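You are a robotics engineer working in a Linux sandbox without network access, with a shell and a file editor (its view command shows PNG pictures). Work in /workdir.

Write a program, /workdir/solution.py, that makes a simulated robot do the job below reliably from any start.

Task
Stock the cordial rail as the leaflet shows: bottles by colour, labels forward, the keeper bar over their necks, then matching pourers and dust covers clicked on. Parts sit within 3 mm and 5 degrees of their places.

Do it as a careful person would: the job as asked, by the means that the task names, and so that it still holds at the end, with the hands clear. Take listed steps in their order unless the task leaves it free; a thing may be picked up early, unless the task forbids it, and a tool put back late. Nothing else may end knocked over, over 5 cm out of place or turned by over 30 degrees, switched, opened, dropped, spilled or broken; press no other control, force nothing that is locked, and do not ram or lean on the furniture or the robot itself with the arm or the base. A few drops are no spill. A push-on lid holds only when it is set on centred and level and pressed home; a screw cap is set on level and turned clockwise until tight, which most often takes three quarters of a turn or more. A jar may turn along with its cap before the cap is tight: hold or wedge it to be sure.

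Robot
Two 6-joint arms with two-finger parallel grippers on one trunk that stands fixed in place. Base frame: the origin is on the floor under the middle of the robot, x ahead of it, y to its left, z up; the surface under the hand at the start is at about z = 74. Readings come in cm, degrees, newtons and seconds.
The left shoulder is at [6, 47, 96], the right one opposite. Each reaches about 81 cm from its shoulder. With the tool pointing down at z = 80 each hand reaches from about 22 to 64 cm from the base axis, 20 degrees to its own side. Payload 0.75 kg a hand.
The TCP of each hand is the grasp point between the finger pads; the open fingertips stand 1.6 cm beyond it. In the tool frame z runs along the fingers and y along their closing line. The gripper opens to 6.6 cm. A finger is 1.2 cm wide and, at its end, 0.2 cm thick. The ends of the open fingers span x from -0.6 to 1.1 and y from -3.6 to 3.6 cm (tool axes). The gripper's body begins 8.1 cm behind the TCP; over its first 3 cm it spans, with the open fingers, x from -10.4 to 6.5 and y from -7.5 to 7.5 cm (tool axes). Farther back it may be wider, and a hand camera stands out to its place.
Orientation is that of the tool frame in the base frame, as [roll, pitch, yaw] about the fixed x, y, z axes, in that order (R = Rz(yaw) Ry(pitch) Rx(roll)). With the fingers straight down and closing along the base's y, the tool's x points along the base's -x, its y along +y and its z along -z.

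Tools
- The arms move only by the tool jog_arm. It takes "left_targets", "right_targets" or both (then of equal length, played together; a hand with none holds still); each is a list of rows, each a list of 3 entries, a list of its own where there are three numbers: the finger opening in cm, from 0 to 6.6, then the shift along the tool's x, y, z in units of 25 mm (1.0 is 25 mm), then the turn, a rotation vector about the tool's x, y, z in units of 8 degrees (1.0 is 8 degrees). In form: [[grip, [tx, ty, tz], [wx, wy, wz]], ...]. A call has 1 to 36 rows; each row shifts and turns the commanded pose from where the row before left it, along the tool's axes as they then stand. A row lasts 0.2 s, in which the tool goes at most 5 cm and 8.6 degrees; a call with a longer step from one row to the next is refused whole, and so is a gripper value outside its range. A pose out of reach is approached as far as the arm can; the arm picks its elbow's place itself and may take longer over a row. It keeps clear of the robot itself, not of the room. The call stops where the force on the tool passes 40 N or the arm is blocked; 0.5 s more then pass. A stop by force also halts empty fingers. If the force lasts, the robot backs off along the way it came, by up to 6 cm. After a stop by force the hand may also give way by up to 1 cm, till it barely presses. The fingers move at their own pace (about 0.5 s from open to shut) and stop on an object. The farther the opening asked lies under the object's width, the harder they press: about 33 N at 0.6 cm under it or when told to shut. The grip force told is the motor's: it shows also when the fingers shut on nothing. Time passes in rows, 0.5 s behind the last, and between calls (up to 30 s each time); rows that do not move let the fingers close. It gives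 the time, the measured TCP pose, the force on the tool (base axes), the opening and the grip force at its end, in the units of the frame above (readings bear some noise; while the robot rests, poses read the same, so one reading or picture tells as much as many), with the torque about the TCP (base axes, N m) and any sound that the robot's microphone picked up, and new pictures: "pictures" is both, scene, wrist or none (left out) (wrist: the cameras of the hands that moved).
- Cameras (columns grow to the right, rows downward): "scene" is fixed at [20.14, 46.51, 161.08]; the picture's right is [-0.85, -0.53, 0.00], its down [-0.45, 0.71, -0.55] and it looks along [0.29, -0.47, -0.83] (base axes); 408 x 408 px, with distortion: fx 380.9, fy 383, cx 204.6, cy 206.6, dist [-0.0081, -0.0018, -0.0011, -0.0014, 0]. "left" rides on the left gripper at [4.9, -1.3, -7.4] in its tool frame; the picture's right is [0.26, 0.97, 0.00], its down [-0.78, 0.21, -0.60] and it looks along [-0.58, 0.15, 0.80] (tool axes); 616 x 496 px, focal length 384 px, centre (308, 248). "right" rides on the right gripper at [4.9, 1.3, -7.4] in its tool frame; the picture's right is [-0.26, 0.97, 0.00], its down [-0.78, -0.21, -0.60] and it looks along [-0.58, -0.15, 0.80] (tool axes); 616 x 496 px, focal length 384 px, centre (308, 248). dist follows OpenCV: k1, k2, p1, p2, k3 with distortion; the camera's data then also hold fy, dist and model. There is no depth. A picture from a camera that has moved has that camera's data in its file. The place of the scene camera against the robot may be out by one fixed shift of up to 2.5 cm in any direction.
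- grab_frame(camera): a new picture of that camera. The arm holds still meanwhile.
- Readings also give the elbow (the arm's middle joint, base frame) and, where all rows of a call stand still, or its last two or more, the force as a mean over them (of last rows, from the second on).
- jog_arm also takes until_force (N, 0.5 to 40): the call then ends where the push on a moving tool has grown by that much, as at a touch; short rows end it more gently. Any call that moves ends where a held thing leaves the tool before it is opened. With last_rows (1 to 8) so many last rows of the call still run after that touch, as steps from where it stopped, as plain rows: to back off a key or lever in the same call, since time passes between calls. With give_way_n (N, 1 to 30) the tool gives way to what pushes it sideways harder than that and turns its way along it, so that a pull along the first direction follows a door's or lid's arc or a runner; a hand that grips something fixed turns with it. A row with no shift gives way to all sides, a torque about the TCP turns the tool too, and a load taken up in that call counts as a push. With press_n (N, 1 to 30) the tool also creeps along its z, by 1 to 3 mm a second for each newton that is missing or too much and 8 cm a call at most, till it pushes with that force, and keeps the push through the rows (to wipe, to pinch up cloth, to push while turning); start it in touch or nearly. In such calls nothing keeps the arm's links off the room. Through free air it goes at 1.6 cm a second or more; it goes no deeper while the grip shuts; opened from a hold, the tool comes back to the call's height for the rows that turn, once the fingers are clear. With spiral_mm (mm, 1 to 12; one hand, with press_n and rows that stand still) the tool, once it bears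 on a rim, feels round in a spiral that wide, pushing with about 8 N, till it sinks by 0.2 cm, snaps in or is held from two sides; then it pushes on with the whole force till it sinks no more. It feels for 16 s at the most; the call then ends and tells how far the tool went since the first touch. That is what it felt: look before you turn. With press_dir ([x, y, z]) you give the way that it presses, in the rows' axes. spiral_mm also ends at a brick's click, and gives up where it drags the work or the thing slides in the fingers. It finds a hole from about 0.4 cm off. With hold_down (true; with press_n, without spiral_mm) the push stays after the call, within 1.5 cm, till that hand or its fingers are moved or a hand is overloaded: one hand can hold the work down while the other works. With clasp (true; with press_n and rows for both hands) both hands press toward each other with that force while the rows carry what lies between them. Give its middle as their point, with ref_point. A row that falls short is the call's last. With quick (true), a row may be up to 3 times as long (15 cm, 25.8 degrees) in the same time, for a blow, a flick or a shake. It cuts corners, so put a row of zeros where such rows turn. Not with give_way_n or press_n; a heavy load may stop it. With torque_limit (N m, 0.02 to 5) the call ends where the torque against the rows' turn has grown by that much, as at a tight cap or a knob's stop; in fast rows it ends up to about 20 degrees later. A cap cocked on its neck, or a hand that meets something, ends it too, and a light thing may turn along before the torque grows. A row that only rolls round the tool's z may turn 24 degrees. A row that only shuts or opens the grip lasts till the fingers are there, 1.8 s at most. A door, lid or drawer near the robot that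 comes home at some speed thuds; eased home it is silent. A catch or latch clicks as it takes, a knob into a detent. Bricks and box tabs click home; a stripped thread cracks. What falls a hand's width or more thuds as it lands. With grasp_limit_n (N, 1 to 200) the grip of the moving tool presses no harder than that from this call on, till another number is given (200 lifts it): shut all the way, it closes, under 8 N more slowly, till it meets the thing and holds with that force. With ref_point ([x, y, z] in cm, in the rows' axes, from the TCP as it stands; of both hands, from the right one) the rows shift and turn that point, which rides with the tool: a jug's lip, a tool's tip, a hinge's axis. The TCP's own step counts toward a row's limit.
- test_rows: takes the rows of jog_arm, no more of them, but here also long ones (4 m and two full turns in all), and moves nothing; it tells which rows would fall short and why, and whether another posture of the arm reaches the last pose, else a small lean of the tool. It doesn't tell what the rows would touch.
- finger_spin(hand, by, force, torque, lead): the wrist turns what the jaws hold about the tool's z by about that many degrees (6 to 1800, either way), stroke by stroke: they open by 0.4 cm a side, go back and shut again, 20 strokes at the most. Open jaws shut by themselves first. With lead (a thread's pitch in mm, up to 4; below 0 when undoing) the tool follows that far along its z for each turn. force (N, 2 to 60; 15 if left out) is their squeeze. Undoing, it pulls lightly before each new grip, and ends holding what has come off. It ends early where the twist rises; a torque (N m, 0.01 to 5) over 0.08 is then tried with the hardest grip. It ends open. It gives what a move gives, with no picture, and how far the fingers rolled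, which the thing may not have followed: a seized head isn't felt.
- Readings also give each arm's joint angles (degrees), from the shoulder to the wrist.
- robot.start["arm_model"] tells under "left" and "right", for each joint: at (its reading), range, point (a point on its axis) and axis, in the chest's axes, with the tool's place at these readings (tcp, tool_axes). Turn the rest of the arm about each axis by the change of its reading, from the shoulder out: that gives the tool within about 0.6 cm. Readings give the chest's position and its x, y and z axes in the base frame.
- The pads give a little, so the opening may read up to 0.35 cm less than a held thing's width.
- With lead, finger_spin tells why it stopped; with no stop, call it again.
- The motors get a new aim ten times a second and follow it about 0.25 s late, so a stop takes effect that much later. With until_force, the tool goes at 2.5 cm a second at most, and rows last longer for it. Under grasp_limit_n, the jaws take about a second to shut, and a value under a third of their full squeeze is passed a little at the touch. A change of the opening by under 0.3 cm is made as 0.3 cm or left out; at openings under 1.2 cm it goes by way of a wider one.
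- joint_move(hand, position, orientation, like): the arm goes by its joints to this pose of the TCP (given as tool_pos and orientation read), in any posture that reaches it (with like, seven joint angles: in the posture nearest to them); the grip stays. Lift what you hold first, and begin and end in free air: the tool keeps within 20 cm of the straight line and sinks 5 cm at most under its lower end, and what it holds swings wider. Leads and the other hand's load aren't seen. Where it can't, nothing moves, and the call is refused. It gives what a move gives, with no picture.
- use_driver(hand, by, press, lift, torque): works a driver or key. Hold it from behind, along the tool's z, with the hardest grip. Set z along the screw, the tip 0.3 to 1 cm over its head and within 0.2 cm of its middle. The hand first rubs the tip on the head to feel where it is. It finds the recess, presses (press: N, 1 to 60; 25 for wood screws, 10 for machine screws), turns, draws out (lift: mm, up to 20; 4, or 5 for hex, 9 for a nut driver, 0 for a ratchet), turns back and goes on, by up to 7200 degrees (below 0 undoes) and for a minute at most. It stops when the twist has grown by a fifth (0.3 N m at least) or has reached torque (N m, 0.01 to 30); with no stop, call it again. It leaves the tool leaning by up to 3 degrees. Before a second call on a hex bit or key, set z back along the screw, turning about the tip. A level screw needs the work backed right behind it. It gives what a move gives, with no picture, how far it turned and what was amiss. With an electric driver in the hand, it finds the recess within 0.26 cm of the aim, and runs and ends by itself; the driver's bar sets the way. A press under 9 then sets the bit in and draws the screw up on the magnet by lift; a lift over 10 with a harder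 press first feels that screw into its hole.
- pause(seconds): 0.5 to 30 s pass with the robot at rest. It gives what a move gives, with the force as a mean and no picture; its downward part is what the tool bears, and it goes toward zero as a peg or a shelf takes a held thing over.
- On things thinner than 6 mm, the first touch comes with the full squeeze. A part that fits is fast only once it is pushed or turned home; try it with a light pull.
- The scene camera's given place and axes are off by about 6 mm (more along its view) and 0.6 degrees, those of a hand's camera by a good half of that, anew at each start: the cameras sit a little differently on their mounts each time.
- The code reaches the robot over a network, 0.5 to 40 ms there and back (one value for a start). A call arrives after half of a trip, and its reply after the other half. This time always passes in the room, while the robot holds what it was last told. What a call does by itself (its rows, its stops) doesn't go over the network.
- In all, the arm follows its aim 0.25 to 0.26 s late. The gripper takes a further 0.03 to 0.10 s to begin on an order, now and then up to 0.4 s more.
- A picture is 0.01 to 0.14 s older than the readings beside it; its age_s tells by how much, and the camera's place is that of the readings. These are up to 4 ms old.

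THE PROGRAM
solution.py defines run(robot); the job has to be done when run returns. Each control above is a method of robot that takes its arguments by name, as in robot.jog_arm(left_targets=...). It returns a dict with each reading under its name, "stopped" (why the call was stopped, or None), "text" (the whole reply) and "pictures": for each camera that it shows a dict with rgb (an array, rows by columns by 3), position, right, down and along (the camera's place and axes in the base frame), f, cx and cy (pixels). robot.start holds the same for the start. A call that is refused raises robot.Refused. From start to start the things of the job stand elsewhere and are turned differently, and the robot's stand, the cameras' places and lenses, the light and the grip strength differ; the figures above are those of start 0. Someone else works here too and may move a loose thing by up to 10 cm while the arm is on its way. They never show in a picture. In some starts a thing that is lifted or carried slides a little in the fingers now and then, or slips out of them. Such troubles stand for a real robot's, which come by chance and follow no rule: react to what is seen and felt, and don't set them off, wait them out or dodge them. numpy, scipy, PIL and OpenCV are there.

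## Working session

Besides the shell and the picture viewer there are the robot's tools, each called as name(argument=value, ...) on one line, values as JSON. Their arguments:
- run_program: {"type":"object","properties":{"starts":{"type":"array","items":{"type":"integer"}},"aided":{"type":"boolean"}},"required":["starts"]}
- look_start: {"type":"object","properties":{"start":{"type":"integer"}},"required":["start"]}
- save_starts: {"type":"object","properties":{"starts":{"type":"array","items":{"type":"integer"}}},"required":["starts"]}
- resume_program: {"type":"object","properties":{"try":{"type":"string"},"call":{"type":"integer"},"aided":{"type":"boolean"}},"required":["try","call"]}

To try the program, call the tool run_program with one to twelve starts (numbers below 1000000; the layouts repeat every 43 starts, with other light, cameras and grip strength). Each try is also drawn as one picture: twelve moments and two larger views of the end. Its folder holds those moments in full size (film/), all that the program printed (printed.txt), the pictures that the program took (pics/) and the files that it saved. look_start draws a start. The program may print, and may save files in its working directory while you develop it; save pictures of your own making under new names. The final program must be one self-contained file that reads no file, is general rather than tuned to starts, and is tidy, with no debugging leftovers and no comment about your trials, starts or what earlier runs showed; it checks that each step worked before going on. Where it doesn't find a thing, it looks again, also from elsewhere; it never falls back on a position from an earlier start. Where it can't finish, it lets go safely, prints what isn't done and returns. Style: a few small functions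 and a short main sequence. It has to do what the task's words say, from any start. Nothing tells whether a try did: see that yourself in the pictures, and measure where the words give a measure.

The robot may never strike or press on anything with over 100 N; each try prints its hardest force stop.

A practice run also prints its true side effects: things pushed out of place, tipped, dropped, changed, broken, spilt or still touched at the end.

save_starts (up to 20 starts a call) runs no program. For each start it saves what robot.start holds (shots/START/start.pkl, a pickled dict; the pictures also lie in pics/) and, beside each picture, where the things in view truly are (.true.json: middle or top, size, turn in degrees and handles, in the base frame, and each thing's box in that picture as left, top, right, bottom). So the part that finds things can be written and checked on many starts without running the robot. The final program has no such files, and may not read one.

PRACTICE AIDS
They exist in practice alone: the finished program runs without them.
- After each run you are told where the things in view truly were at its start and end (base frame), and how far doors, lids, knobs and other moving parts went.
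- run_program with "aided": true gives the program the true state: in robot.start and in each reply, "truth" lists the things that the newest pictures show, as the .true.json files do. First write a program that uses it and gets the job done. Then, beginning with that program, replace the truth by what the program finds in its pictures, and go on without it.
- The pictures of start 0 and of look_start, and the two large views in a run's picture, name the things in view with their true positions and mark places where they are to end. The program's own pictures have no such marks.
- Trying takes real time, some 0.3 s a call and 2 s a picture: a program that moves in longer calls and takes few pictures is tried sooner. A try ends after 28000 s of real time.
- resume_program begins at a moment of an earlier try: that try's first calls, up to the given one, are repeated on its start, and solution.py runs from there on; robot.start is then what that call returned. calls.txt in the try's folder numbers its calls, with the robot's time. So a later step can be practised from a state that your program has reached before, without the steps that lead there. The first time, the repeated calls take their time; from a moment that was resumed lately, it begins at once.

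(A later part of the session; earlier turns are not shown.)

```bash
cd /workdir; cat sol/c_things.py
```

```text
# ------------------------------------------------------------------- things

SOCKETS = dict(green=-9.3, red=-3.1, yellow=3.1, blue=9.3)
HUES = dict(green=[-.5, .7, -.2], red=[.7, -.7, 0], yellow=[0, .6, -.6], blue=[-.6, 0, .6])
CREAM = dict(green=[.4, 0, .6], red=[0, .5, .5], yellow=[0, 0, 1], blue=[.5, .5, 0])
POSTS = 13.7


def grasp_table(pose, width, cost, fitting):
    """Grasps: the tool's pose in a thing's frame, the width between the pads, a cost, and one more for fitting it so.

    Planning fills in the openings before and after the grasp, and the thing's pose in its seat, in its base's frame.
    """
    return np.rec.fromarrays([pose, width, cost, fitting, 0 * cost, 0 * cost, 0 * pose], dtype=[
        ('pose', float, (4, 4)), ('width', float), ('cost', float), ('fitting', float),
        ('opening', float), ('release', float), ('seat', float, (4, 4))])


class Thing:
    """Something made of convex pieces. Its pose, None till it is found, follows its carrier: a hand or its base.

    It belongs at the pose seat in the frame of base. It goes down by HOVER and then into it by DEPTH, and is in under HOME.
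    There it may be turned and shifted by about PLAY, and sits right if it is within TOLERANCE.
    On the table it is steady at the tilts in STEADY.
    """
    level, spread, reach = True, [.2, .2, 3, .5, .5, .05], 22
    SLANT, SWING, HOVER, STEADY, TALL, CLICKS = 68, 0, 1.5, [0], False, False

    def __init__(self, name, pieces, base=None, seat=None):
        self.name, self.local, self.carrier = name, None, None
        self.tried, self.detours, self.missing = [], 0, False
        self.last = np.array([46, 38 if self.TALL else -22, TABLE])
        self.base, self.seat = base, seat
        self.shape, self.points = [hull(piece) for piece in pieces], np.vstack(pieces)
        self.size = np.ptp(self.points, axis=0).max()
        self.outline = self.points[np.linspace(0, len(self.points) - 1, 20).astype(int)]

    @property
    def pose(self):
        return self.carrier.pose @ self.local if self.carrier else self.local

    def put(self, pose, carrier=None):
        self.last = self.last if self.pose is None else self.pose[:3, 3]
        self.local, self.carrier = inv(carrier.pose) @ pose if carrier else pose, carrier

    @property
    def miss(self):
        """How far it is turned and shifted from its seat."""
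        return untwist(inv(self.base.pose @ self.seat) @ self.pose)

    def rides_on(self, thing):
        return self.carrier is thing or isinstance(self.carrier, Thing) and self.carrier.rides_on(thing)

    def solids(self, frame=np.eye(4)):
        pose = self.pose
        return [] if pose is None else [solid.at(frame @ pose) for solid in self.shape]

    def is_seen(self, fit):
        return fit.count * fit.share > 13 and fit.share > .48 if self.base else fit.count > 50 and fit.share > .72

    def lookalikes(self, pose):
        """Poses that are easily taken for each other."""
        return [pose]

    def has_colour(self, pose, views, blockers):
        return True


def slab_edges(eye, x, y, low, high, weights):
    """The silhouette of a block with half sizes x and y, seen from above."""
    rows = []
    for s in (-1, 1):
        a, b = (low if s * eye[1] > y else high), (low if s * eye[0] > x else high)
        rows += [line([-x, s * y, a], [x, s * y, a], [0, s, 0], weights, int(4 * x)),
                 line([s * x, -y, b], [s * x, y, b], [s, 0, 0], weights, int(4 * y))]
    return rows


class Rail(Thing):
    """Its front, with the coloured tags, is on its -y side."""
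    TALL, REGION = True, grid(range(32, 70, 4), range(-14, 32, 4), [77])

    def __init__(self):
        posts = [rings([(.65, z) for z in np.arange(3, 13, 1.4)] + [(.4, 14.25)], x, n=6) for x in (-POSTS, POSTS)]
        super().__init__('rail', [grid([-14.9, 14.9], [-3.6, 3.6], [0, 3])] + posts)
        self.outline = grid(np.linspace(-15, 15, 9), [-3.4, 3.4], [3])

    def edges(self, eye):
        rows = []
        for x in SOCKETS.values():
            for z, other in ((3, .9), (.9, 3)):
                rim = circle([x, 0, z], 2.5, 1, -DARK, 40)
                behind = rim[:, :3] + (eye - rim[:, :3]) * (other - z) / (eye[2] - z)
                rows.append(rim[norm(behind[:, :2] - [x, 0], axis=1) < 2.25])
        E = np.vstack(slab_edges(eye, 14.8, 3.4, 3, 3, DARK))
        return np.vstack(rows + [E[((eye - E[:, :3]) * E[:, 6:9]).sum(1) < -1]])

    def fittings(self, eye):
        """The outlines of its posts and, if they face the eye, of its tags."""
        rows = [moved(shift(x), turned([(.6, 3), (.6, 12.8)], eye - [x, 0, 0], ANY, 1, .6)) for x in (-POSTS, POSTS)]
        for colour, x in SOCKETS.items() if -eye[1] - 3.4 > .25 * norm(eye) else []:
            rows += [line([x + 2.75 * s, -3.42, 1.3], [x + 2.75 * s, -3.42, 2.6], [s, 0, 0], HUES[colour], 5) for s in (-1, 1)]
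            rows += [line([x - 2.5, -3.42, z], [x + 2.5, -3.42, z], [0, 0, z - 2], HUES[colour], 6) for z in (1.12, 2.78)]
        return np.vstack(rows)

    def guesses(self, views, board):
        def template(x, y):
            block = (abs(x) < 14.8) & (abs(y) < 3.4)
            sockets = np.hypot(abs(abs(x) - 6.2) - 3.1, y) < 2.5
            return 2. * (block & ~sockets) - (~block & (abs(x) < 17) & (abs(y) < 6))
        greys = [view.ground(view.image.max(2), 3) for view in views]
        dark = np.nansum([np.clip((.6 - grey / np.nanpercentile(grey, 70)) * 5, -1, 1) for grey in greys], 0)
        M = best_place(dark, template, range(0, 180, 3))
        return [M if self.pose is None or M[:3, 0] @ self.pose[:3, 0] > 0 else M @ turn(2, 180)]

    def front_votes(self, view):
        """Positive where the view shows the tags on the front or none on the back, negative the other way round."""
        votes = 0
        for sense, M in ((1, self.pose), (-1, self.pose @ turn(2, 180))):
            eye = (inv(M) @ view.camera)[:3, 3]
            for colour, x in SOCKETS.items():
                tag = apply(M, grid(x + np.linspace(-2, 2, 9), [-3.45], [1.2, 1.7, 2.2]))
                if -eye[1] - 3.4 > .25 * norm(eye) and view.sees(tag).all():
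                    votes += sense * (2 if view.has(colour, tag).mean() > .2 else -1)
        return votes


class Board(Thing):
    """The board for the pourers (in a strip), the covers (on pegs) and the bar (on its +y side)."""
    HOLDERS, BAR, REGION = (-9, -3, 3, 9), shift(0, 6.5, 2), grid(range(28, 70, 4), range(-32, 0, 4), [75])

    def __init__(self):
        pegs = [rings([(.3, .8), (.3, 1.4), (.3, 2)], x, -6.2, n=6) for x in self.HOLDERS]
        rests = [grid([x - .5, x + .5], [4.1, 8.9], [.8, 2.3]) for x in (-6.2, 6.2)]
        super().__init__('board', [grid([-15, 15], [-9, 9], [0, .8]), grid([-12, 12], [-1.6, 1.6], [.8, 2.8])] + pegs + rests)
        self.outline = grid(np.linspace(-18, 18, 7), [-10, -3, 3, 9], [1])

    def edges(self, eye):
        """The plate's outline; till it is known which way round it lies, with that of the bar."""
        E = np.vstack(slab_edges(eye, 15, 9, 0, .8, WARM))
        bar = Bar.edges(eye - self.BAR[:3, 3]) + np.r_[self.BAR[:3, 3], np.zeros(6), -WARM]
        return np.vstack([E[E[:, 1] < 4], bar[:len(bar) * (self.pose is None)]])

    def guesses(self, views, board):
        def template(x, y):
            plate = (abs(x) < 15) & (abs(y) < 9)
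            return 2. * (plate & (y < 4.6)) - (~plate & (abs(x) < 18) & (abs(y) < 12))
        wood = np.nansum([2 * view.ground(view.shades['wood'], .8) - 1 for view in views], 0)
        middles = (0, 180) if self.pose is None else [untwist(self.pose)[2]]
        poses = [best_place(wood, template, middle + np.arange(-90, 90, 4)) for middle in middles]
        return [M @ shift(y=y) for M in poses for y in (-1.4, -.7, 0, .7, 1.4)]

    def height_at(self, x, y):
        """The height of what a loose part lies on at these places."""
        if self.pose is None:
            return TABLE + 0 * x
        P = apply(inv(self.pose), np.c_[x, y, 0 * x])
        return TABLE + .8 * ((abs(P[:, 0]) < 15) & (abs(P[:, 1]) < 9))


class Bar(Thing):
    DEPTH, HOME, WEIGHT, SLANT, SWING = 2.1, -.15, 1., 45, 4
    PLAY, TOLERANCE = [1.5, 1.5, 1, .3, .3, .4], [4, .9, 2, .35, .35, .25]
    HOLES = [(x, 1.25) for x in SOCKETS.values()] + [(-POSTS, .48), (POSTS, .48)]

    def __init__(self, rail):
        super().__init__('keeper bar', [grid(np.linspace(-14.7, 14.7, 21), [-1.9, 0, 1.9], [0, .5])], rail, shift(z=12.8))

    @staticmethod
    def edges(eye):
        z = .5 * (eye[2] > 0)
        E = np.vstack([circle([x, 0, z], r, -1, ANY, int(28 * r)) for x, r in Bar.HOLES])
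        return np.vstack([E[((eye - E[:, :3]) * E[:, 6:9]).sum(1) < 0]] + slab_edges(eye, 14.7, 1.9, .5 - z, z, ANY))

    def guesses(self, views, board):
        return [board.pose @ board.BAR]

    def twins(self, n):
        return turn(2, 180 * rng.integers(2, size=n))

    def grasps(self, n):
        """Across its edges from above, or by its faces from the side."""
        x, lean, depth, flat = rng.uniform(-8, 8, n), rng.uniform(-70, 70, n), rng.choice([.6, .6, 1, 1.4], n), rng.random(n) < .4
        edges = shift(x, 0, .25) @ turn(1, 180 - lean) @ self.twins(n) @ shift(-.3, 0, -depth)
        x = np.where(flat, 6.2 * rng.integers(-1, 2, n), x)
        faces = self.twins(n) @ shift(x, -.7, .25) @ turn(2, lean * .8) @ turn(0, -90) @ self.twins(n) @ shift(-.3)
        cost = (x / 6) ** 2 + (lean / 50) ** 2 + np.where(flat, 1.5, 5 * (depth - .6))
        return grasp_table(np.where(flat[:, None, None], faces, edges), np.where(flat, .5, 3.8), cost, cost)


class Turned(Thing):
    """A coloured thing that is round about its z axis, which starts at its foot.

    RESTS lists the ways it may rest: its tilt and the height of its coloured middle.
    HOLDER is the y and z of its foot in the board's holders.
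    """
    spread, reach = [8, 8, .1, .5, .5, .5], 7

    def __init__(self, name, colour, profiles, painted, base, seat):
        super().__init__(f'{colour} {name}', [rings(profile) for profile in profiles], base, seat)
        self.colour, self.painted = colour, np.array(painted, float)

    def twins(self, n):
        """Random turns that leave it looking the same."""
        return turn(2, rng.uniform(0, 360, n))

    @staticmethod
    def across(height, lean, depth):
        """Tool poses all round it that close across its axis; at lean 0 the fingers come from its top."""
        n = len(height)
        return (shift(z=height) @ turn(2, rng.uniform(0, 360, n)) @ turn(1, 180 - lean) @
                turn(2, 180 * rng.integers(2, size=n)) @ shift(-.3, 0, -depth))

    def paint(self):
        """The shades that show on it, each with points inside of it."""
        return [(self.colour, self.painted)]

    def has_colour(self, pose, views, blockers):
        points = apply(pose, self.painted)
        shown = np.concatenate([view.has(self.colour, points[view.sees(points, blockers)]) for view in views])
        return shown.sum() > max(.45 * len(shown), 3)

    def guesses(self, views, board):
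        """Of many ways to rest where the pictures have its colour, some that fill that colour best."""
        poses = np.concatenate([self.resting(view, board, 12000 // len(views)) for view in views])
        score = np.zeros(len(poses))
        for shade, points in self.paint():
            points = apply(poses, points)
            for view in views:
                seen = view.sees(points.reshape(-1, 3)).reshape(points.shape[:2])
                score += (seen * (view.has(shade, points) - .6 * (shade == self.colour))).sum(1)
        ends, chosen = apply(poses, self.points[[0, -1]] * UP), []
        while len(chosen) < 10 and len(poses) and score.max() > 0:
            best = score.argmax()
            chosen.append(poses[best])
            score[norm(ends - ends[best], axis=2).max(1) < 1.3] = 0
        return chosen + [board.pose @ shift(x, *self.HOLDER) for x in board.HOLDERS if self.HOLDER and board.pose is not None]

    def resting(self, view, board, n):
        """Random poses, standing or lying, whose coloured middle shows near that colour in a view."""
        pixels = np.argwhere(view.shades[self.colour])[:, ::-1]
        n = min(n, 10 * len(pixels))
        rays = np.c_[(pixels[rng.integers(max(len(pixels), 1), size=n)] - CENTRE) / FOCAL, np.ones(n)] @ view.camera[:3, :3].T
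        tilt, height = np.array(self.RESTS)[rng.integers(len(self.RESTS), size=n)].T
        eye, z = view.camera[:3, 3], TABLE + height
        for _ in range(2):
            x, y, _ = (eye + rays * ((z - eye[2]) / rays[:, 2])[:, None]).T
            z = board.height_at(x, y) + height
        poses = shift(x, y, z) @ turn(2, rng.uniform(0, 360, n)) @ turn(1, tilt) @ shift(z=-self.painted[:, 2].mean())
        return poses[(rays[:, 2] < 0) & (x > 20) & (x < 75) & (y > -44) & (y < 70)]


class Bottle(Turned):
    """Its label is on its -y side; LABEL_ENDS are the directions from its axis to the label's two upright edges."""
    HOVER, DEPTH, HOME, WEIGHT, TALL = 3, 2.1, .4, 3., True
    PLAY, TOLERANCE = [1, 1, .1, .3, .3, .3], [3, 3, 2.7, .6, .6, .5]
    spread, reach, RESTS, HOLDER = [.3, .3, .1, .5, .5, .1], 16, [(0, 9.7)], None
    LABEL_ENDS = np.array([[-.866, -.5, 0], [.866, -.5, 0]])

    def __init__(self, colour, rail):
        body, neck = [(2.4, 0), (2.4, 3), (2.4, 6), (2.4, 9.4), (2, 10.6), (1, 11.8)], [(1, 11.8), (1, 14)]
        liquid = rings([(0.1, 9.4), (1.2, 9.4), (1.9, 9.4), (1.9, 7.5)])
        super().__init__('bottle', colour, [body, neck], liquid, rail, shift(SOCKETS[colour], 0, .9))

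    def is_seen(self, fit):
        return fit.count > 30 and fit.share > (.4 if self.carrier else .44)

    @staticmethod
    def faces(points, eye):
        """Which points on its side face an eye."""
        return ((eye - points) * points)[:, :2].sum(1) > .5 * norm(points[:, :2], axis=1) * norm(eye - points, axis=1)

    def edges(self, eye):
        """The cordial's outline, or the label's where that covers it; its top from the side, the lip from above or near."""
        E, slope = turned([(2.3, .58), (2.3, 9.6)], eye, HUES[self.colour], pitch=.3), (eye[2] - 9.6) / norm(eye[:2])
        E[(E[:, 1] < -1.1) & (abs(E[:, 2] - 6) < 2.7)] *= np.r_[2.45 / 2.3, 2.45 / 2.3, np.ones(7), ANY]
        label = np.vstack([circle([0, 0, z], 2.45, 1, CREAM[self.colour], 36) for z in (3.3, 7.1)])
        label[:, 6:9] = np.outer(label[:, 2] - 5, UP)
        lip = [turned([(1, 13.77), (.9, 14)], eye, DARK), circle([0, 0, 14], .75, -1, DARK, 30)]
        return np.vstack([E[(E[:, 2] < 9.59) | (slope < .6)], label[self.faces(label[:, :3], eye) & (label[:, 1] < -1.3)]] +
                         lip * bool(slope > .8 or norm(eye - 14 * UP) < 15))

    def labelled(self, eye):
        """Its outline with the label's upright edges."""
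        E = np.vstack([line(2.45 * end + 3.4 * UP, 2.45 * end + 7 * UP, [0, 1, 0] - end[1] * end, CREAM[self.colour], 20)
                       for end in self.LABEL_ENDS])
        return np.vstack([self.edges(eye), E[self.faces(E[:, :3], eye)]])

    def face_label(self, views, blockers):
        """Turns its pose so that the label lies about where the views have it."""
        ring, angles, cream = rings([(2.45, z) for z in (3.7, 5.2, 6.7)], n=90), np.arange(0, 360, 4), 0
        points = apply(self.pose, ring)
        for view in views:
            seen = view.sees(points, blockers) & self.faces(ring, (inv(self.pose) @ view.camera)[:3, 3])
            cream += seen * (2. * view.has('cream', points) - 1)
        label = apply(turn(2, -angles), ring)[..., 1] < 2.45 * self.LABEL_ENDS[0, 1]
        self.put(self.pose @ turn(2, angles[(label @ cream + 5 * (angles == 0)).argmax()]), self.carrier)

    def fit_label(self, views, blockers):
        """Turns its pose by the label's edges, in each view on its own; tells whether they show these well."""
        self.face_label(views, blockers)
        fits = [Fit([view], self.labelled, self.pose, [.3, .3, 8, .3, .3, .2], 7, blockers) for view in views]
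        angles, weights = np.array([(untwist(inv(self.pose) @ fit.pose)[2], fit.doubt[2] ** -2) for fit in fits]).T
        if weights.max() > 2:
            self.put(self.pose @ turn(2, np.average(angles, weights=weights ** 2)), self.carrier)
        return weights[weights > 2].sum() > 5

    def twins(self, n):
        return shift(np.zeros(n))

    def grasps(self, n):
        lean = rng.uniform(0, 70, n)
        cost = (lean / 45) ** 2
        return grasp_table(self.across(np.full(n, 13.05), lean, np.interp(lean, [0, 60], [.55, .3])), np.full(n, 2.), cost, cost)


class Pourer(Turned):
    level, DEPTH, HOME, WEIGHT, CLICKS, STEADY = False, 1.7, .7, .1, True, [90]
    PLUG, COLLAR, SPOUT = [(.52, 0), (.68, .3), (.68, 1.7)], [(1.36, 1.7), (1.36, 2.78), (1.25, 2.9)], [(.34, 2.9), (.23, 6.3)]
    RESTS, HOLDER = [(64, 1.47), (80, 1.45), (92, 1.37), (92, 1.37), (108, 1.45), (120, 1.6)], (0, 1.1)

    def __init__(self, bottle):
        painted = rings([(1.1, 1.95), (1.1, 2.65)], n=7)
        super().__init__('pourer', bottle.colour, [self.PLUG, self.COLLAR, self.SPOUT], painted, bottle, shift(z=12.3))

    def grasps(self, n):
        """By the collar; to lift it, also by the plug or the spout."""
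        piece, lean, depth = rng.choice(3, n, p=[.25, .5, .25]), rng.uniform(0, 150, n), rng.uniform(.3, 1.15, n)
        height = np.choose(piece, [rng.uniform(.4, .9, n), rng.uniform(2.2, 2.55, n), rng.uniform(4, 5.6, n)])
        width = np.choose(piece, [1.36, 2.72, .68 - .065 * (height - 2.9)])
        cost = np.choose(piece, [.5, 0, .7]) + (depth - .3) ** 2
        return grasp_table(self.across(height, lean, depth), width, cost, np.where(piece == 1, (lean / 70) ** 2, np.inf))

    def paint(self):
        return [(self.colour, self.painted), ('dark', rings([(.3, .3), (.4, .8)], n=3))]

    def edges(self, eye):
        plug, collar, spout = turned(self.PLUG, eye, DARK, 16), turned(self.COLLAR, eye, HUES[self.colour]), turned(self.SPOUT, eye, ANY, 8, .3)
        ends = np.vstack([plug[plug[:, 2] < 1.69], spout[spout[:, 2] > 2.91]])
        return np.vstack([collar[~self.shape[0].hides(collar[:, :3], eye)], ends[~self.shape[1].hides(ends[:, :3], eye)]])


class Cover(Turned):
    level, DEPTH, HOME, WEIGHT, CLICKS, STEADY = False, 3.4, 1.2, 0., True, [0, 93]
    PROFILE = [(.78, 0), (.62, 3.5), (.44, 4.15)]
    RESTS, HOLDER = [(0, 2.3), (93, .68), (93, .68), (93, .68), (93, .68), (80, 1.1), (105, 1.1)], (-6.2, .8)

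    def __init__(self, pourer):
        painted = rings([(.45, z) for z in (.4, 1.4, 2.4, 3.4)] + [(.15, 3.9)], n=4)
        super().__init__('dust cover', pourer.colour, [self.PROFILE], painted, pourer, shift(z=2.9))

    def edges(self, eye):
        return turned(self.PROFILE, eye, HUES[self.colour], 20)

    def lookalikes(self, pose):
        return [pose, pose @ shift(z=4.15) @ turn(1, 180)]

    def grasps(self, n):
        """Across it; to lift it, also from end to end."""
        height, lean, depth = rng.uniform(.6, 3.4, n), rng.uniform(0, 150, n), rng.uniform(.3, 1.2, n)
        lowest, ends = np.maximum(height - .6 - (1.66 - depth) * abs(np.cos(np.radians(lean))), 0), rng.random(n) < .1
        lengthwise = shift(z=2.075) @ self.twins(n) @ turn(0, rng.choice([-90, 90], n)) @ shift(-.3, 0, -depth)
        cost = np.where(ends, 4, .2 * (height - 2) ** 2) + (depth - .3) ** 2
        return grasp_table(np.where(ends[:, None, None], lengthwise, self.across(height, lean, depth)),
                           np.where(ends, 4.15, 1.56 - .09 * lowest), cost, np.where(ends, np.inf, (lean / 70) ** 2))
```

```bash
cd /workdir; cat sol/d_arm.py sol/e_bench.py | cut -c1-200 | head -c 29000
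```

```text
# --------------------------------------------------------------------- arms

GIVE = np.array([.55, .22, .2, 1.3, .6, 1.5])    # each joint's yield in degrees per N m
RUN_UP = np.array([.3, .45, .7, .5, .45, .55])    # how far each joint backs off to come to a pose anew
FOREARM, FOREARM_POINTS = post(5, -FORE, 3), rings([(4.5, z) for z in (3, -4, -11, -18, -25)], n=6)
ELBOW_POINTS = grid([-10, 4], [-4, 4], [-4, 4])
ERROR_SPREAD = np.r_[1.2, .6, .7, 3, 1.5, 3.5, [.2] * 3, [.4] * 3, [.25] * 3, [.35] * 3]


class Arm:
    """One arm. Poses are true ones: the readings corrected by self.errors, which are the
    joints' offsets, a twist of the arm's base and a twist of its camera."""

    def __init__(self, robot, name):
        self.robot, self.name, self.side = robot, name, 1 if name == 'right' else -1
        s = self.side
        along, right = np.array([-.577, -.153 * s, .802]), np.array([-.256 * s, .967, 0])
        self.drawn_mount = shift(4.857, 1.288 * s, -7.375)
        self.drawn_mount[:3, :3] = Rotation.from_matrix(np.c_[right, np.cross(along, right), along]).as_matrix()
        self.set_errors(np.zeros(18))
        self.opening, self.load, self.hold, self.clicked = 6.6, None, None, False
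        self.read(robot.start)
        self.rest(np.zeros(6))

    def set_errors(self, errors):
        self.errors = errors
        self.base = shift(*shoulder(self.side)) @ twist(errors[6:12]) @ shift(*-shoulder(self.side))
        self.mount = twist(errors[12:]) @ self.drawn_mount

    def pose_at(self, q):
        return self.base @ forward(self.side, q + self.errors[:6])

    def joints_for(self, M):
        return inverse(self.side, inv(self.base) @ M) - self.errors[:6]

    @property
    def pose(self):
        return self.pose_at(self.q)

    def read(self, reply):
        M = shift(*reply[self.name + '_tool_pos'])
        M[:3, :3] = Rotation.from_euler('xyz', reply[self.name + '_orientation'], degrees=True).as_matrix()
        self.q, self.width = inverse(self.side, M), reply[self.name + '_width']
        self.force = np.array(reply.get(self.name + '_mean force', reply[self.name + '_force']))
        self.clicked |= any(sound in str(reply.get('heard')) for sound in ('snap', 'click'))
        self.reply = reply

    def yielding(self, q, point):
        """How far the joints give for each newton that pushes up at a point that rides on the tool."""
        return GIVE * np.degrees(jacobian(lambda q: self.pose_at(q)[2:3] @ np.r_[point, 1], q)[1][0]) / 100

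    def lag(self, q):
        """How far the joints' aims must lie beyond q for gravity, and how much farther for friction."""
        r = norm((links(self.side, q)[1][:3, 3] - shoulder(self.side))[:2])
        load = self.load.WEIGHT * self.yielding(q, self.load.local[:3, 3]) if self.load else 0
        return np.array([0, -.025 * r, -.48, 0, -.15, 0]) + load, np.array([.2, .012 * r, .35, .1, .12, .22])

    def send(self, aims, **options):
        """Runs the rows that lead through these joint aims."""
        rows = []
        for M in forward(self.side, np.array(aims)):
            v = untwist(inv(self.aim) @ M)
            n = int(max(norm(v[:3]) / 8.4, norm(v[3:]) / 4.8)) + 1
            for pose in [blend(self.aim, M, (i + 1) / n) for i in range(n)]:
                v, self.aim = untwist(inv(self.aim) @ pose), pose
                rows.append([float(self.opening), list(v[3:] / 2.5), list(v[:3] / 8)])
        for i in range(0, len(rows), 36):
            self.read(self.robot.jog_arm(**{self.name + '_targets': rows[i:i + 36]}, **options))
            stop = self.reply['stopped'] or next((key for key in self.reply if 'out of reach' in key), None)
            if stop:
                self.rest(np.zeros(6))
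                raise Failed(f'the {self.name} arm stopped: {stop}')

    def rest(self, play):
        """Takes the arm to be at its goal, with its joints leaning against their friction in the directions play."""
        sag, self.band = self.lag(self.q)
        self.goal, self.play, self.trim = self.pose, play, np.zeros(6)
        self.aim = forward(self.side, self.q + sag + play * self.band)

    def follow(self, path):
        """Goes through the joint angles of path, a row for each."""
        aims, play = [], self.play
        for a, b in zip([self.q] + list(path), path):
            play = np.where(abs(b - a) > .01, np.sign(b - a), play)
            sag, band = self.lag(b)
            aims.append(b + sag + play * band)
        self.send(aims + aims[-1:])
        self.rest(play)

    def reach(self, poses):
        q = self.joints_for(poses)
        if np.isnan(q).any():
            raise Failed(f'out of the {self.name} arm\'s reach')
        return q

    def aim_for(self, q):
        return q + self.lag(q)[0] + self.trim + self.play * self.band

    def line_up(self, M, way, point=(0, 0, 0), tolerance=.06, tries=6):
        """Comes to the pose M along a way, anew till a point that rides on the tool lies on its line.

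        This learns the joints' sag and friction, and leaves them leaning as they will when the tool goes on.
        """
        q, before = self.reach(np.array([M, shift(*-.8 * way) @ M]))
        self.goal, self.play = M, np.where(q > before, 1, -1)
        for attempt in range(tries):
            aim, run = self.aim_for(q), q - before + self.play * (RUN_UP + 2 * self.band)
            self.send([aim - run] * 2)
            back = aim - run - self.q
            self.send(aim - np.outer([.5, .2, 0], run))
            band = (self.band + np.clip((aim - self.q - back) * self.play / 2, .05, 1.1)) / 2
            self.trim, self.band = self.trim + self.play * (self.band - band), band
            error = ((M - self.pose) @ np.r_[point, 1])[:3]
            if norm(error - .7 * (error @ way) * way) < tolerance * (1 + attempt / 4):
                return
            self.trim += (q - self.q) * (1 if attempt < 2 else .6)

    def trace(self, poses):
        """Goes on from its goal through the poses, a row for each."""
        path, aims = self.reach(np.array([self.goal, *poses])), []
        for a, b in zip(path, path[1:]):
            self.play = np.where(abs(b - a) > .03 * abs(b - a).max(), np.sign(b - a), self.play)
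            aims.append(self.aim_for(b))
        self.goal = poses[-1]
        self.send(aims)

    def slide(self, M, step=.7, steer=0.):
        """Goes straight on to a pose, by about step in each row; steer of its miss is made up for from then on."""
        v = untwist(inv(self.goal) @ M)
        n = int(max(norm(v[3:]), norm(v[:3]) / 3) / step) + 1
        self.trace([blend(self.goal, M, (i + 1) / n) for i in range(n)])
        self.trim += steer * np.clip(self.joints_for(M) - self.q, -.5, .5)

    def wiggle(self, point, radius, swing):
        """Circles a point that rides on the tool round its goal, and swings the tool about the vertical through it."""
        a, size = np.arange(1, 19) * np.pi / 3, np.interp(np.arange(18), [0, 4, 12, 17], [.4, 1, 1, 0])
        middle = shift(*apply(self.goal, point[None])[0])
        self.trace(shift(radius * size * np.cos(a), radius * size * np.sin(a)) @ middle @
                   turn(2, swing * size * np.sin(a * 2 / 3)) @ inv(middle) @ self.goal)

    def relax(self):
        """Stops pushing."""
        self.goal, self.play = self.pose, np.zeros(6)
        self.send([self.aim_for(self.q)])

    @property
    def lead(self):
        """How far its goal lies under the tool."""
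        return self.pose[2, 3] - self.goal[2, 3]

    def sink(self, depth, step=.25, steer=0.):
        """Goes on straight down by depth, or till it bears on something; tells whether it went all the way."""
        free = self.force[2]
        for goal in shift(z=-np.linspace(0, depth, int(depth / step) + 2)[1:]) @ self.goal:
            self.slide(goal, steer=steer)
            if self.force[2] - free > 4.5 or self.lead > .9:
                return False
        return True

    def headroom(self, M, most):
        """How far, up to most, the tool can go straight up from a pose with ease."""
        q = self.joints_for(shift(z=np.arange(0, most + 1.5)) @ M)
        easy = ((q[1:] > LOW + 5) & (q[1:] < HIGH - 3) & (abs(np.diff(q, axis=0)) < 8)).all(1)
        return min(easy.cumprod().sum(), most)

    def press(self, point):
        """Pushes straight down with a point that rides on the tool, harder and harder till there is a click."""
        steer = 0
        for force in range(6, 45, 3):
            if self.clicked or norm(self.force) > 33:
                break
            q = self.reach(shift(z=self.lead) @ self.goal)
            steer += .8 * np.clip(q - self.q, -.6, .6)
            self.send([self.aim_for(q) + steer - force * self.yielding(q, point)] * 2)

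    def grip(self, opening):
        self.opening = opening
        self.send([inverse(self.side, self.aim)] * 3)

    def open_wide(self, solids):
        if self.opening < 6.6 and self.room(self.q[None], solids, 6.6)[0] > 1:
            self.grip(6.6)

    def solids(self):
        wrist = self.base @ links(self.side, self.q + self.errors[:6])[1]
        return [solid.at(self.pose) for solid in hand_solids(self.width)] + [FOREARM.at(wrist)]

    def reaches(self, q):
        return ((q > LOW) & (q < HIGH)).all(-1)

    def room(self, q, solids, opening=None, load=None, least=2.5):
        """The clearance of the arm, if under least, at each set of joint angles, with points of a load in the tool's frame.

        The wrist also has to keep clear of the upright axis through the shoulder.
        """
        if opening is None:
            opening, load = max(self.opening, self.width), self.load and apply(self.load.local, self.load.points)
        elbow, wrist, tool = (self.base @ M for M in links(self.side, q + self.errors[:6]))
        least = np.minimum(least, (inv(shift(*shoulder(self.side)) @ turn(2, self.side * q[:, 0])) @ wrist)[:, 0, 3] - 7)
        for M, points in ((elbow, ELBOW_POINTS), (wrist, FOREARM_POINTS), (tool, load)):
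            least = least if points is None else clearance(M, points, solids, least)
        return hand_room(tool, opening, solids, least)

    def paced(self, corners, pace=1.):
        """Joint angles, one for each row, along straight pieces in joint space, with a soft start and end."""
        fine = np.vstack([corners[:1]] + [np.linspace(a, b, 2 + 60 // len(corners))[1:] for a, b in zip(corners, corners[1:])])
        M = forward(self.side, fine)
        steps = untwist(inv(M[:-1]) @ M[1:])
        cost = np.max([norm(steps[:, :3], axis=1) / 7.5, norm(steps[:, 3:], axis=1) / 4,
                       abs(np.diff(fine, axis=0)).max(1) / 10], 0) / pace
        along = np.r_[0, np.cumsum(cost)]
        n = int(along[-1] + 2.5)
        speed = np.minimum(np.minimum(np.arange(n) + .7, n - np.arange(n) - .3), 2)
        marks = along[-1] * np.cumsum(speed) / speed.sum()
        return np.array([np.interp(marks, along, column) for column in fine.T]).T

    def ways(self, start, end, level, n=900):
        """Random ways between two sets of joint angles, the short ones first; level ones only turn the tool about the vertical."""
        hats = np.array([np.interp(np.arange(31), [0, 5, 15, 25, 30], row) for row in np.eye(5)]).T
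        t, size = (hats @ [0, .03, .5, .97, 1])[:, None], np.linspace(0, 1, n)[:, None, None]
        stray, rise = hats[:, 1:4] @ rng.normal(size=(n, 3, 6)) * size, hats[:, 1:4] @ rng.random((n, 3, 1)) * size ** .5
        if level:
            A, B = self.pose_at(np.array([start, end]))
            a, b = A[:3, 3] - HAND * A[:3, 2], B[:3, 3] - HAND * B[:3, 2]
            swing = untwist(B @ inv(A))[2]
            swing = swing - 360 * np.sign(swing) * rng.integers(2, size=(n, 1))
            wrists = a + t * (b - a) + stray[..., :3] * [6, 6, 3] + rise * rng.uniform(-12, 22, (n, 1, 1)) * UP
            exact = self.joints_for(shift(*np.moveaxis(wrists, -1, 0)) @ turn(2, swing * t.T + 25 * stray[..., 3]) @ shift(*-a) @ A)
            q = exact + t * (end - exact[:, -1:])
            q = q[(abs(q - exact).max((1, 2)) < 20) & (abs(np.diff(q, axis=1)).max((1, 2)) < 30)]
        else:
            q = start + t * (end - start) + stray * [20, 15, 20, 40, 30, 40] - rise * [0, 35, 0, 0, 0, 0]
        slack = np.maximum(np.maximum(LOW - [start, end], [start, end] - HIGH).max(0), 0) + 1
        q = q[((q > LOW - slack) & (q < HIGH + slack)).all((1, 2))]
        return q[np.argsort(norm(np.diff(q, axis=1) * [2, 2, 2, 1, 1, 1], axis=2).sum(1))]

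    def free_way(self, start, end, solids, level=False, margin=1.5, **held):
        """The rows of a short way that keeps clear of the solids, by less than margin only near its ends; or None."""
        ends, tips = self.room(np.array([start, end]), solids, **held) - .2, self.pose_at(np.array([start, end]))[:, :3, 3]

        def clear(q):
            apart = norm(self.pose_at(q)[:, None, :3, 3] - tips, axis=2)
            return self.room(q, solids, **held) >= np.minimum(margin, (ends + .1 * margin * apart).min(1))
        ways = self.ways(start, end, level)
        for batch in np.split(ways, [1, 10, 50, 150, 350]):
            for corners in batch[clear(batch.reshape(-1, 6)).reshape(-1, 31).all(1)][:8] if len(batch) else []:
                path = self.paced(corners)
                if clear(np.vstack([path, (path[1:] + path[:-1]) / 2])).all():
                    return path

    def travel(self, q, solids):
        for margin in (2, 1.5, 1.2, .8) if np.isfinite(q).all() else []:
            path = self.free_way(self.q, q, solids, bool(self.load and self.load.level), margin)
            if path is not None:
                return self.follow(path)
        raise Failed(f'the {self.name} arm has no free way')


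# -------------------------------------------------------------- calibration

class Survey:
    """Learns the arms' errors, and the poses of landmarks that stand level, from sightings of these."""

    def __init__(self, arms, marks):
        self.arms, self.marks, self.sightings = arms, marks, []

    def note(self, view, fit, mark):
        spread = inv(fit.information + np.eye(6) * 1e-2) + np.diag([.05] * 3 + [.02] * 3) ** 2
        self.sightings.append((view.arm, view.q, inv(fit.pose) @ view.camera, np.linalg.cholesky(inv(spread)).T, mark))

    def places(self, x):
        return {mark: mark.pose @ shift(v[0], v[1]) @ turn(2, v[2])
                for mark, v in zip(self.marks, x[36:].reshape(-1, 3)) if mark.pose is not None}

    def misses(self, x):
        """The weighted miss of each sighting if the errors and the shifts of the landmarks are x."""
        out, places = np.zeros((len(self.sightings), 6)), self.places(x)
        for arm, errors in zip(self.arms, x[:36].reshape(2, 18)):
            arm.set_errors(errors)
            mine = [i for i, s in enumerate(self.sightings) if s[0] is arm]
            if mine:
                _, q, seen, weight, marks = map(np.array, zip(*[self.sightings[i] for i in mine]))
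                miss = untwist(seen @ inv(arm.pose_at(q) @ arm.mount) @ [places[mark] for mark in marks])
                out[mine] = (weight @ miss[..., None])[..., 0]
        return out

    def solve(self):
        """Updates the arms' errors and the landmarks' poses; gives the squared miss of each sighting."""
        x = np.r_[self.arms[0].errors, self.arms[1].errors, np.zeros(3 * len(self.marks))]
        prior = np.r_[ERROR_SPREAD, ERROR_SPREAD, np.full(3 * len(self.marks), 100.)] ** -2
        for i in range(4):
            r, J = jacobian(lambda x: self.misses(x).ravel(), x)
            w = np.repeat(1 / (1 + (r.reshape(-1, 6) ** 2).sum(1) / 25), 6) if i else np.ones(len(r))
            x = x - np.linalg.solve(J.T @ (J * w[:, None]) + np.diag(prior), J.T @ (w * r) + prior * x)
        misses = self.misses(x)
        for mark, pose in self.places(x).items():
            mark.put(pose)
        return (misses ** 2).sum(1)


def look_poses(arm, target, distances, slant, n=6000):
    """Random joint angles at which the hand's camera has a point in the open part of its picture."""
    heading, tilt, roll = rng.uniform(-180, 180, n), slant * np.sqrt(rng.random(n)), rng.uniform(-180, 180, n)
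    cameras = shift(*target) @ turn(2, heading) @ turn(1, 180 - tilt) @ turn(2, roll) @ shift(z=-rng.uniform(*distances, n))
    q = arm.joints_for(cameras @ turn(0, -14) @ inv(arm.mount))
    return q[arm.reaches(q)]


def varied(candidates, start, n):
    """n of the joint angles that differ most from each other, in an order that is short to go from start."""
    scale, chosen = np.array([10, 10, 15, 50, 25, 80]), list(candidates[:1])
    while 0 < len(chosen) < n:
        chosen.append(candidates[norm((candidates[:, None] - chosen) / scale, axis=2).min(1).argmax()])
    order = [start]
    while chosen:
        order.append(chosen.pop(int(np.argmin([abs(q - order[-1]).max() for q in chosen]))))
    return order[1:]


# ------------------------------------------------------------------ finding

LIMITS = [box([10, 130], [-130, 100], [60, TABLE]),    # table
          box([76, 130], [-130, 100], [60, 105]),      # leaflets
          box([10, 130], [-130, -42], [60, 82]),       # other work on the right
          box([-60, 130], [62.5, 100], [0, 200]),      # wall on the left
          box([-30, 17.5], [-70, 70], [0, 86]),        # the robot's stand
          *(post(7, 86, 101, *shoulder(side)[:2]) for side in (-1, 1))]
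UNEXPLORED = box([10, 130], [-70, 70], [60, 91])
BOTTLE_REGION = grid(range(34, 60, 4), range(24, 58, 4), [83])
TILE, TILES = grid(range(-9, 10, 3), range(-9, 10, 3), [0]), grid([32, 48, 64], range(-32, 54, 17), [76])


class Bench:
    """The arms, the things, and the ways to find these."""

    def __init__(self, robot):
        self.robot = robot
        self.arms = self.left, self.right = Arm(robot, 'left'), Arm(robot, 'right')
        self.rail, self.board = Rail(), Board()
        self.bar, self.bottles = Bar(self.rail), [Bottle(colour, self.rail) for colour in SOCKETS]
        self.pourers = [Pourer(bottle) for bottle in self.bottles]
        self.covers = [Cover(pourer) for pourer in self.pourers]
        self.things = [self.rail, self.board, self.bar] + self.bottles + self.pourers + self.covers

    def other(self, arm):
        return self.arms[arm is self.left]

    def solids(self, *but):
        return [solid for thing in self.things if thing not in but for solid in thing.solids()]

    def obstacles(self, arm):
        unexplored = [UNEXPLORED] * any(thing.TALL and thing.pose is None for thing in self.things)
        return LIMITS + self.solids(arm.load) + self.other(arm).solids() + unexplored

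    def go(self, arm, q):
        arm.travel(q, self.obstacles(arm))

    def park(self, arm):
        home = tool_pose([36, -42 * arm.side, 108], 0, 10)
        if not arm.load and norm((home - arm.pose)[:3, 3]) > 4:
            self.go(arm, arm.joints_for(home))

    def looker(self, point):
        """The free arm that is nearest to a point, with its fingers out of its camera's way and the other arm out of its own."""
        arm = min(self.arms, key=lambda arm: (bool(arm.load), norm(point - shoulder(arm.side))))
        self.park(self.other(arm))
        arm.open_wide(self.obstacles(arm))
        return arm

    def look(self, arm, q=None):
        if q is not None:
            self.go(arm, q)
        return View(arm, self.robot.grab_frame(camera=arm.name)['pictures'][arm.name]['rgb'], self.other(arm).solids())

    def viewpoints(self, arm, points, distances, slant=45, side=None, blockers=()):
        """Free joint angles from which the hand's camera sees the points, those that see most of them first.

        With side, a level direction, the camera stands as far to that side of them as it can.
        """
        q = look_poses(arm, points.mean(0), distances, slant)
        rays = (arm.pose_at(q) @ arm.mount)[:, :3, 3] - points.mean(0)
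        facing = np.ones(len(q)) if side is None else rays @ side / norm(rays, axis=1)
        kept = np.flatnonzero(facing > .4)[:500]
        kept = kept[arm.room(q[kept], self.obstacles(arm), least=4.) > 3]
        q, fingers, others = q[kept], hand_solids(arm.width)[:2], self.other(arm).solids() + list(blockers)
        share = facing[kept] * [visible(tool @ arm.mount, points, [f.at(tool) for f in fingers] + others).mean()
                                for tool in arm.pose_at(q)]
        order = np.argsort(-share, kind='stable')
        return q[order[share[order] > .7 * share.max(initial=0)]]

    def stations(self, arm, thing):
        """Places from which the hand's camera sees a thing from different sides, and its seat if it has been brought there."""
        points, blockers = apply(thing.pose, thing.outline), self.solids(thing, thing.base)
        if thing.carrier and norm(thing.miss[3:]) < 8:
            points = np.vstack([points, apply(thing.base.pose @ thing.seat, rings([(5, 2.3), (8, 2.3)]))])
        for distances in np.array([[14, 26], [22, 36], [32, 50]]) + thing.size / 3:
            q = self.viewpoints(arm, points, distances, thing.SLANT if thing.carrier else 50, blockers=blockers)
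            if len(q) > 5:
                rays = (arm.pose_at(q) @ arm.mount)[:, :3, 3] - points.mean(0)
                rays *= (np.linspace(1, .8, len(q)) / norm(rays, axis=1) ** 1.7)[:, None]
                ways = abs(q - arm.q).max(1)[:, None] + 2 * abs(q[:, None] - q).max(2)
                worth = abs(np.cross(rays[:, None], rays)[..., 2]) / (600 + ways)
                return list(q[list(np.unravel_index(worth.argmax(), worth.shape))])
        raise Failed(f'the {arm.name} camera has no free sight')

    def fit_rail(self, views, pose, spread, reach):
        """Fits the rail to the views, together with all that sits in it; None if they do not show it."""
        rail = self.rail
        group = [thing for thing in self.things if thing is rail or thing.rides_on(rail)]
        parts = [(thing, inv(rail.pose) @ thing.pose, [solid for other in group if other is not thing
                                                       for solid in other.solids(inv(rail.pose))]) for thing in group]

        def edges(eye):
            rows = []
            for thing, M, others in parts:
                E = moved(M, thing.edges(apply(inv(M), eye[None])[0]))
                E = np.vstack([E, rail.fittings(eye)]) if thing is rail else E
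                rows.append(E[unhidden(eye, E[:, :3], others)])
            return np.vstack(rows)
        fit = Fit(views, edges, pose, spread, reach, self.solids(*group))
        return fit if fit.count > 15 and fit.share > .45 else None

    def watch(self, arm, stations):
        """Views from the stations, each set right by the rail in it."""
        views = [self.look(arm, q) for q in stations]
        fits = [self.fit_rail([view], self.rail.pose, [.5, .5, 1, .4, .4, .3], 16) for view in views]
        if sum(fit.count for fit in fits if fit) < 40:
            self.check_rail()
            raise Failed('the rail is not where it was')
        for view, fit in zip(views, fits):
            view.fix = self.rail.pose @ inv(fit.pose) if fit else view.fix
        return views

    def check_rail(self):
        """Looks from above whether the rail is still there, and finds it if not; tells whether it was there."""
        rail, old = self.rail, self.rail.pose
        arm = self.looker(old[:3, 3])
        for n in (1, 3, 4, 5):
            views = self.tour(arm, apply(old, rail.outline * [1, n, 1]), (30 + n, 40 + 2 * n), n, 30 + 5 * n, high=True)
            fit = views and best(self.fit_rail(views, M, rail.spread, 22) for M in [old] + (rail.guesses(views, self.board) if n > 1 else []))
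            there = fit and abs(apply(fit.pose - old, rail.outline)).max() < .5
            if there or fit and n > 1:
                rail.put(old if there else levelled(fit.pose))
                return there
        raise Failed('the rail was not found')

    def best_fit(self, thing, views, guesses, spread, reach, frame=None, loose=False):
        """The best of the fits that start from the guesses, the first one if in doubt; None if none shows the thing.

        A loose thing has to show its colour, too, and to lie clear of the others.
        """
        blockers = self.solids(thing)
        fits = [Fit(views, thing.edges, M, spread, reach, blockers, frame) for M in guesses]
        for fit in sorted(filter(thing.is_seen, fits), key=lambda fit: -fit.count * fit.share * (1 + .1 * (fit is fits[0]))):
            if not loose or not thing.base or thing.has_colour(fit.pose, views, blockers) and \
                    clearance(fit.pose[None], thing.points, self.solids(thing, thing.base, self.board), 1.)[0] > -.45:
                return fit

    def refit(self, thing, views, spread, reach=11, frame=None, others=()):
        """Corrects a thing's pose by the views, with other guesses to start from; tells whether they show it."""
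        fit = self.best_fit(thing, views, [thing.pose, *others], spread, reach, frame)
        if fit:
            thing.put(fit.pose, thing.carrier)
        return fit is not None

    def spot(self, thing, views):
        """Finds a loose thing where it was, or anywhere in the views; tells whether it did."""
        near = [] if thing.pose is None else thing.lookalikes(thing.pose)
        fit = self.best_fit(thing, views, near, thing.spread, thing.reach, loose=True)
        if not fit or thing.CLICKS and fit.share < .75:
            fit = self.best_fit(thing, views, near + thing.guesses(views, self.board), thing.spread, thing.reach, loose=True)
        if fit:
            thing.put(fit.pose)
            self.refit(thing, views, thing.spread, 7, others=thing.lookalikes(fit.pose)[1:])
        return fit is not None

    def scan(self, views):
        """Brings up to date what is known of the loose things that are not found yet or should show in the views."""
        for thing in self.things[1:]:
            if not thing.carrier and (thing.pose is None or sum(
                    view.sees(apply(thing.pose, thing.outline), self.solids(thing, self.board)).mean() > .6 for view in views) > 1):
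                self.spot(thing, views)

    def read_label(self, bottle, views):
        """Finds how a standing bottle is turned, from more views if these do not show an edge of its label well."""
        blockers = [solid.grown(.4) for solid in self.solids(bottle)]
        for side, end in product((-1, 1), bottle.LABEL_ENDS):
            if bottle.fit_label(views, blockers):
                return
            arm, points = self.looker(shoulder(side)), apply(bottle.pose, 2.6 * end + np.outer([3.6, 5.2, 6.8], UP))
            views = views + [self.look(arm, q) for q in self.viewpoints(arm, points, (20, 32), 75, bottle.pose[:3, :3] @ end, blockers)[:1]]
        bottle.fit_label(views, blockers)

    def inspect(self, thing):
        """Looks closely at a loose thing, and forgets its pose if it is not there."""
        arm = self.looker(thing.pose[:3, 3])
        views = [self.look(arm, q) for q in self.stations(arm, thing)]
        old, found = thing.pose, self.spot(thing, views)
        self.scan(views)
        if not found:
            self.park(arm)
            thing.put(None)
        elif isinstance(thing, Bottle):
            self.read_label(thing, views)
        return found and norm((thing.pose - old)[:3, 3]) < 2

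    def locate(self, thing):
        """Makes sure where a loose thing is, searching the table for it if need be."""
        tiles = sorted(TILES, key=lambda tile: norm(tile - thing.last))
        for tile in tiles[:4] + tiles * (0 if thing.missing else 2):
            if any(thing.pose is not None and self.inspect(thing) for _ in range(2)):
                return
            self.scan(self.tour(self.looker(tile), tile + TILE, (26, 36), 3, high=True))
        thing.missing = True
        raise Failed(f'the {thing.name} was not found')

    def sight(self, survey, view, mark):
        """Adds to the survey what a view shows of a landmark."""
        guesses = [mark.pose] * (mark.pose is not None) + mark.guesses([view], self.board)
        fit = best(self.best_fit(mark, [view], guesses, spread, 22) for spread in ([.5, .5, 3, 1.5, 1.5, .4], [3, 3, 3, 1.5, 1.5, 1.5]))
        if fit:
            mark.put(levelled(fit.pose) if mark.pose is None else mark.pose)
            survey.note(view, fit, mark)
            survey.solve()

    def calibrate(self, survey, arm, mark, n):
        """Sights a landmark from n sides, most of which have to agree on the arms' errors; gives the views."""
        self.park(self.other(arm))
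        for _ in range(5):
            for view in self.tour(arm, mark.REGION, (34, 46), 1, 25) if mark.pose is None else []:
                self.sight(survey, view, mark)
        if mark.pose is None:
            raise Failed(f'the {mark.name} was not found')
        first, views = len(survey.sightings), []
        for q in varied(self.viewpoints(arm, apply(mark.pose, mark.ou
```

```bash
cd /workdir; cat sol/d_arm.py sol/e_bench.py | cut -c1-200 | tail -c +29001
```

```text
tline), (24, 39), 55), arm.q, n):
            views.append(self.look(arm, q))
            self.sight(survey, views[-1], mark)
        misses = survey.solve()
        if (misses[first:] < 40).sum() < 2 * n // 3 or np.median(misses) > 15:
            raise Failed(f'the sightings of the {mark.name} do not agree')
        return views

    def find_front(self, arm):
        """Turns the rail's pose round if its tags are on the other side."""
        rail, votes = self.rail, 0
        for sense in (1, -1) * 3:
            points = apply(rail.pose, grid(np.linspace(-11, 11, 8), [3.5 * sense], [1.7]))
            for q in self.viewpoints(arm, points, (22, 36), 60, sense * rail.pose[:3, 1])[:1]:
                votes += rail.front_votes(self.look(arm, q))
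            if abs(votes) >= 3:
                rail.put(rail.pose @ turn(2, 180 * (votes < 0)))
                return
        raise Failed('the front of the rail was not found')

    def tour(self, arm, points, distances, n, slant=45, high=False):
        """Views of the points from n different places; high ones are clear of all that may stand on the table."""
        q = self.viewpoints(arm, points, distances, slant)
        return [self.look(arm, q) for q in varied(q[arm.room(q, [UNEXPLORED] * high) > 0], arm.q, n)]

    def explore(self):
        """Learns the arms' errors and where the things are."""
        left, right = self.arms
        survey = Survey(self.arms, [self.rail, self.board])
        for thing in self.things:
            thing.put(None)
        for arm in self.arms:
            arm.set_errors(np.zeros(18))
        views = self.calibrate(survey, right, self.board, 9)
        for arm, n in ((left, 9), (right, 3), (left, 2)):
            self.calibrate(survey, arm, self.rail, n)
        for thing in [self.bar] + self.pourers + self.covers:
            self.spot(thing, views)
        self.find_front(left)
        views = self.tour(left, BOTTLE_REGION, (28, 38), 3)
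        for bottle in self.bottles:
            self.spot(bottle, views)
        for bottle in self.bottles:
            if bottle.pose is None:
                self.locate(bottle)
```

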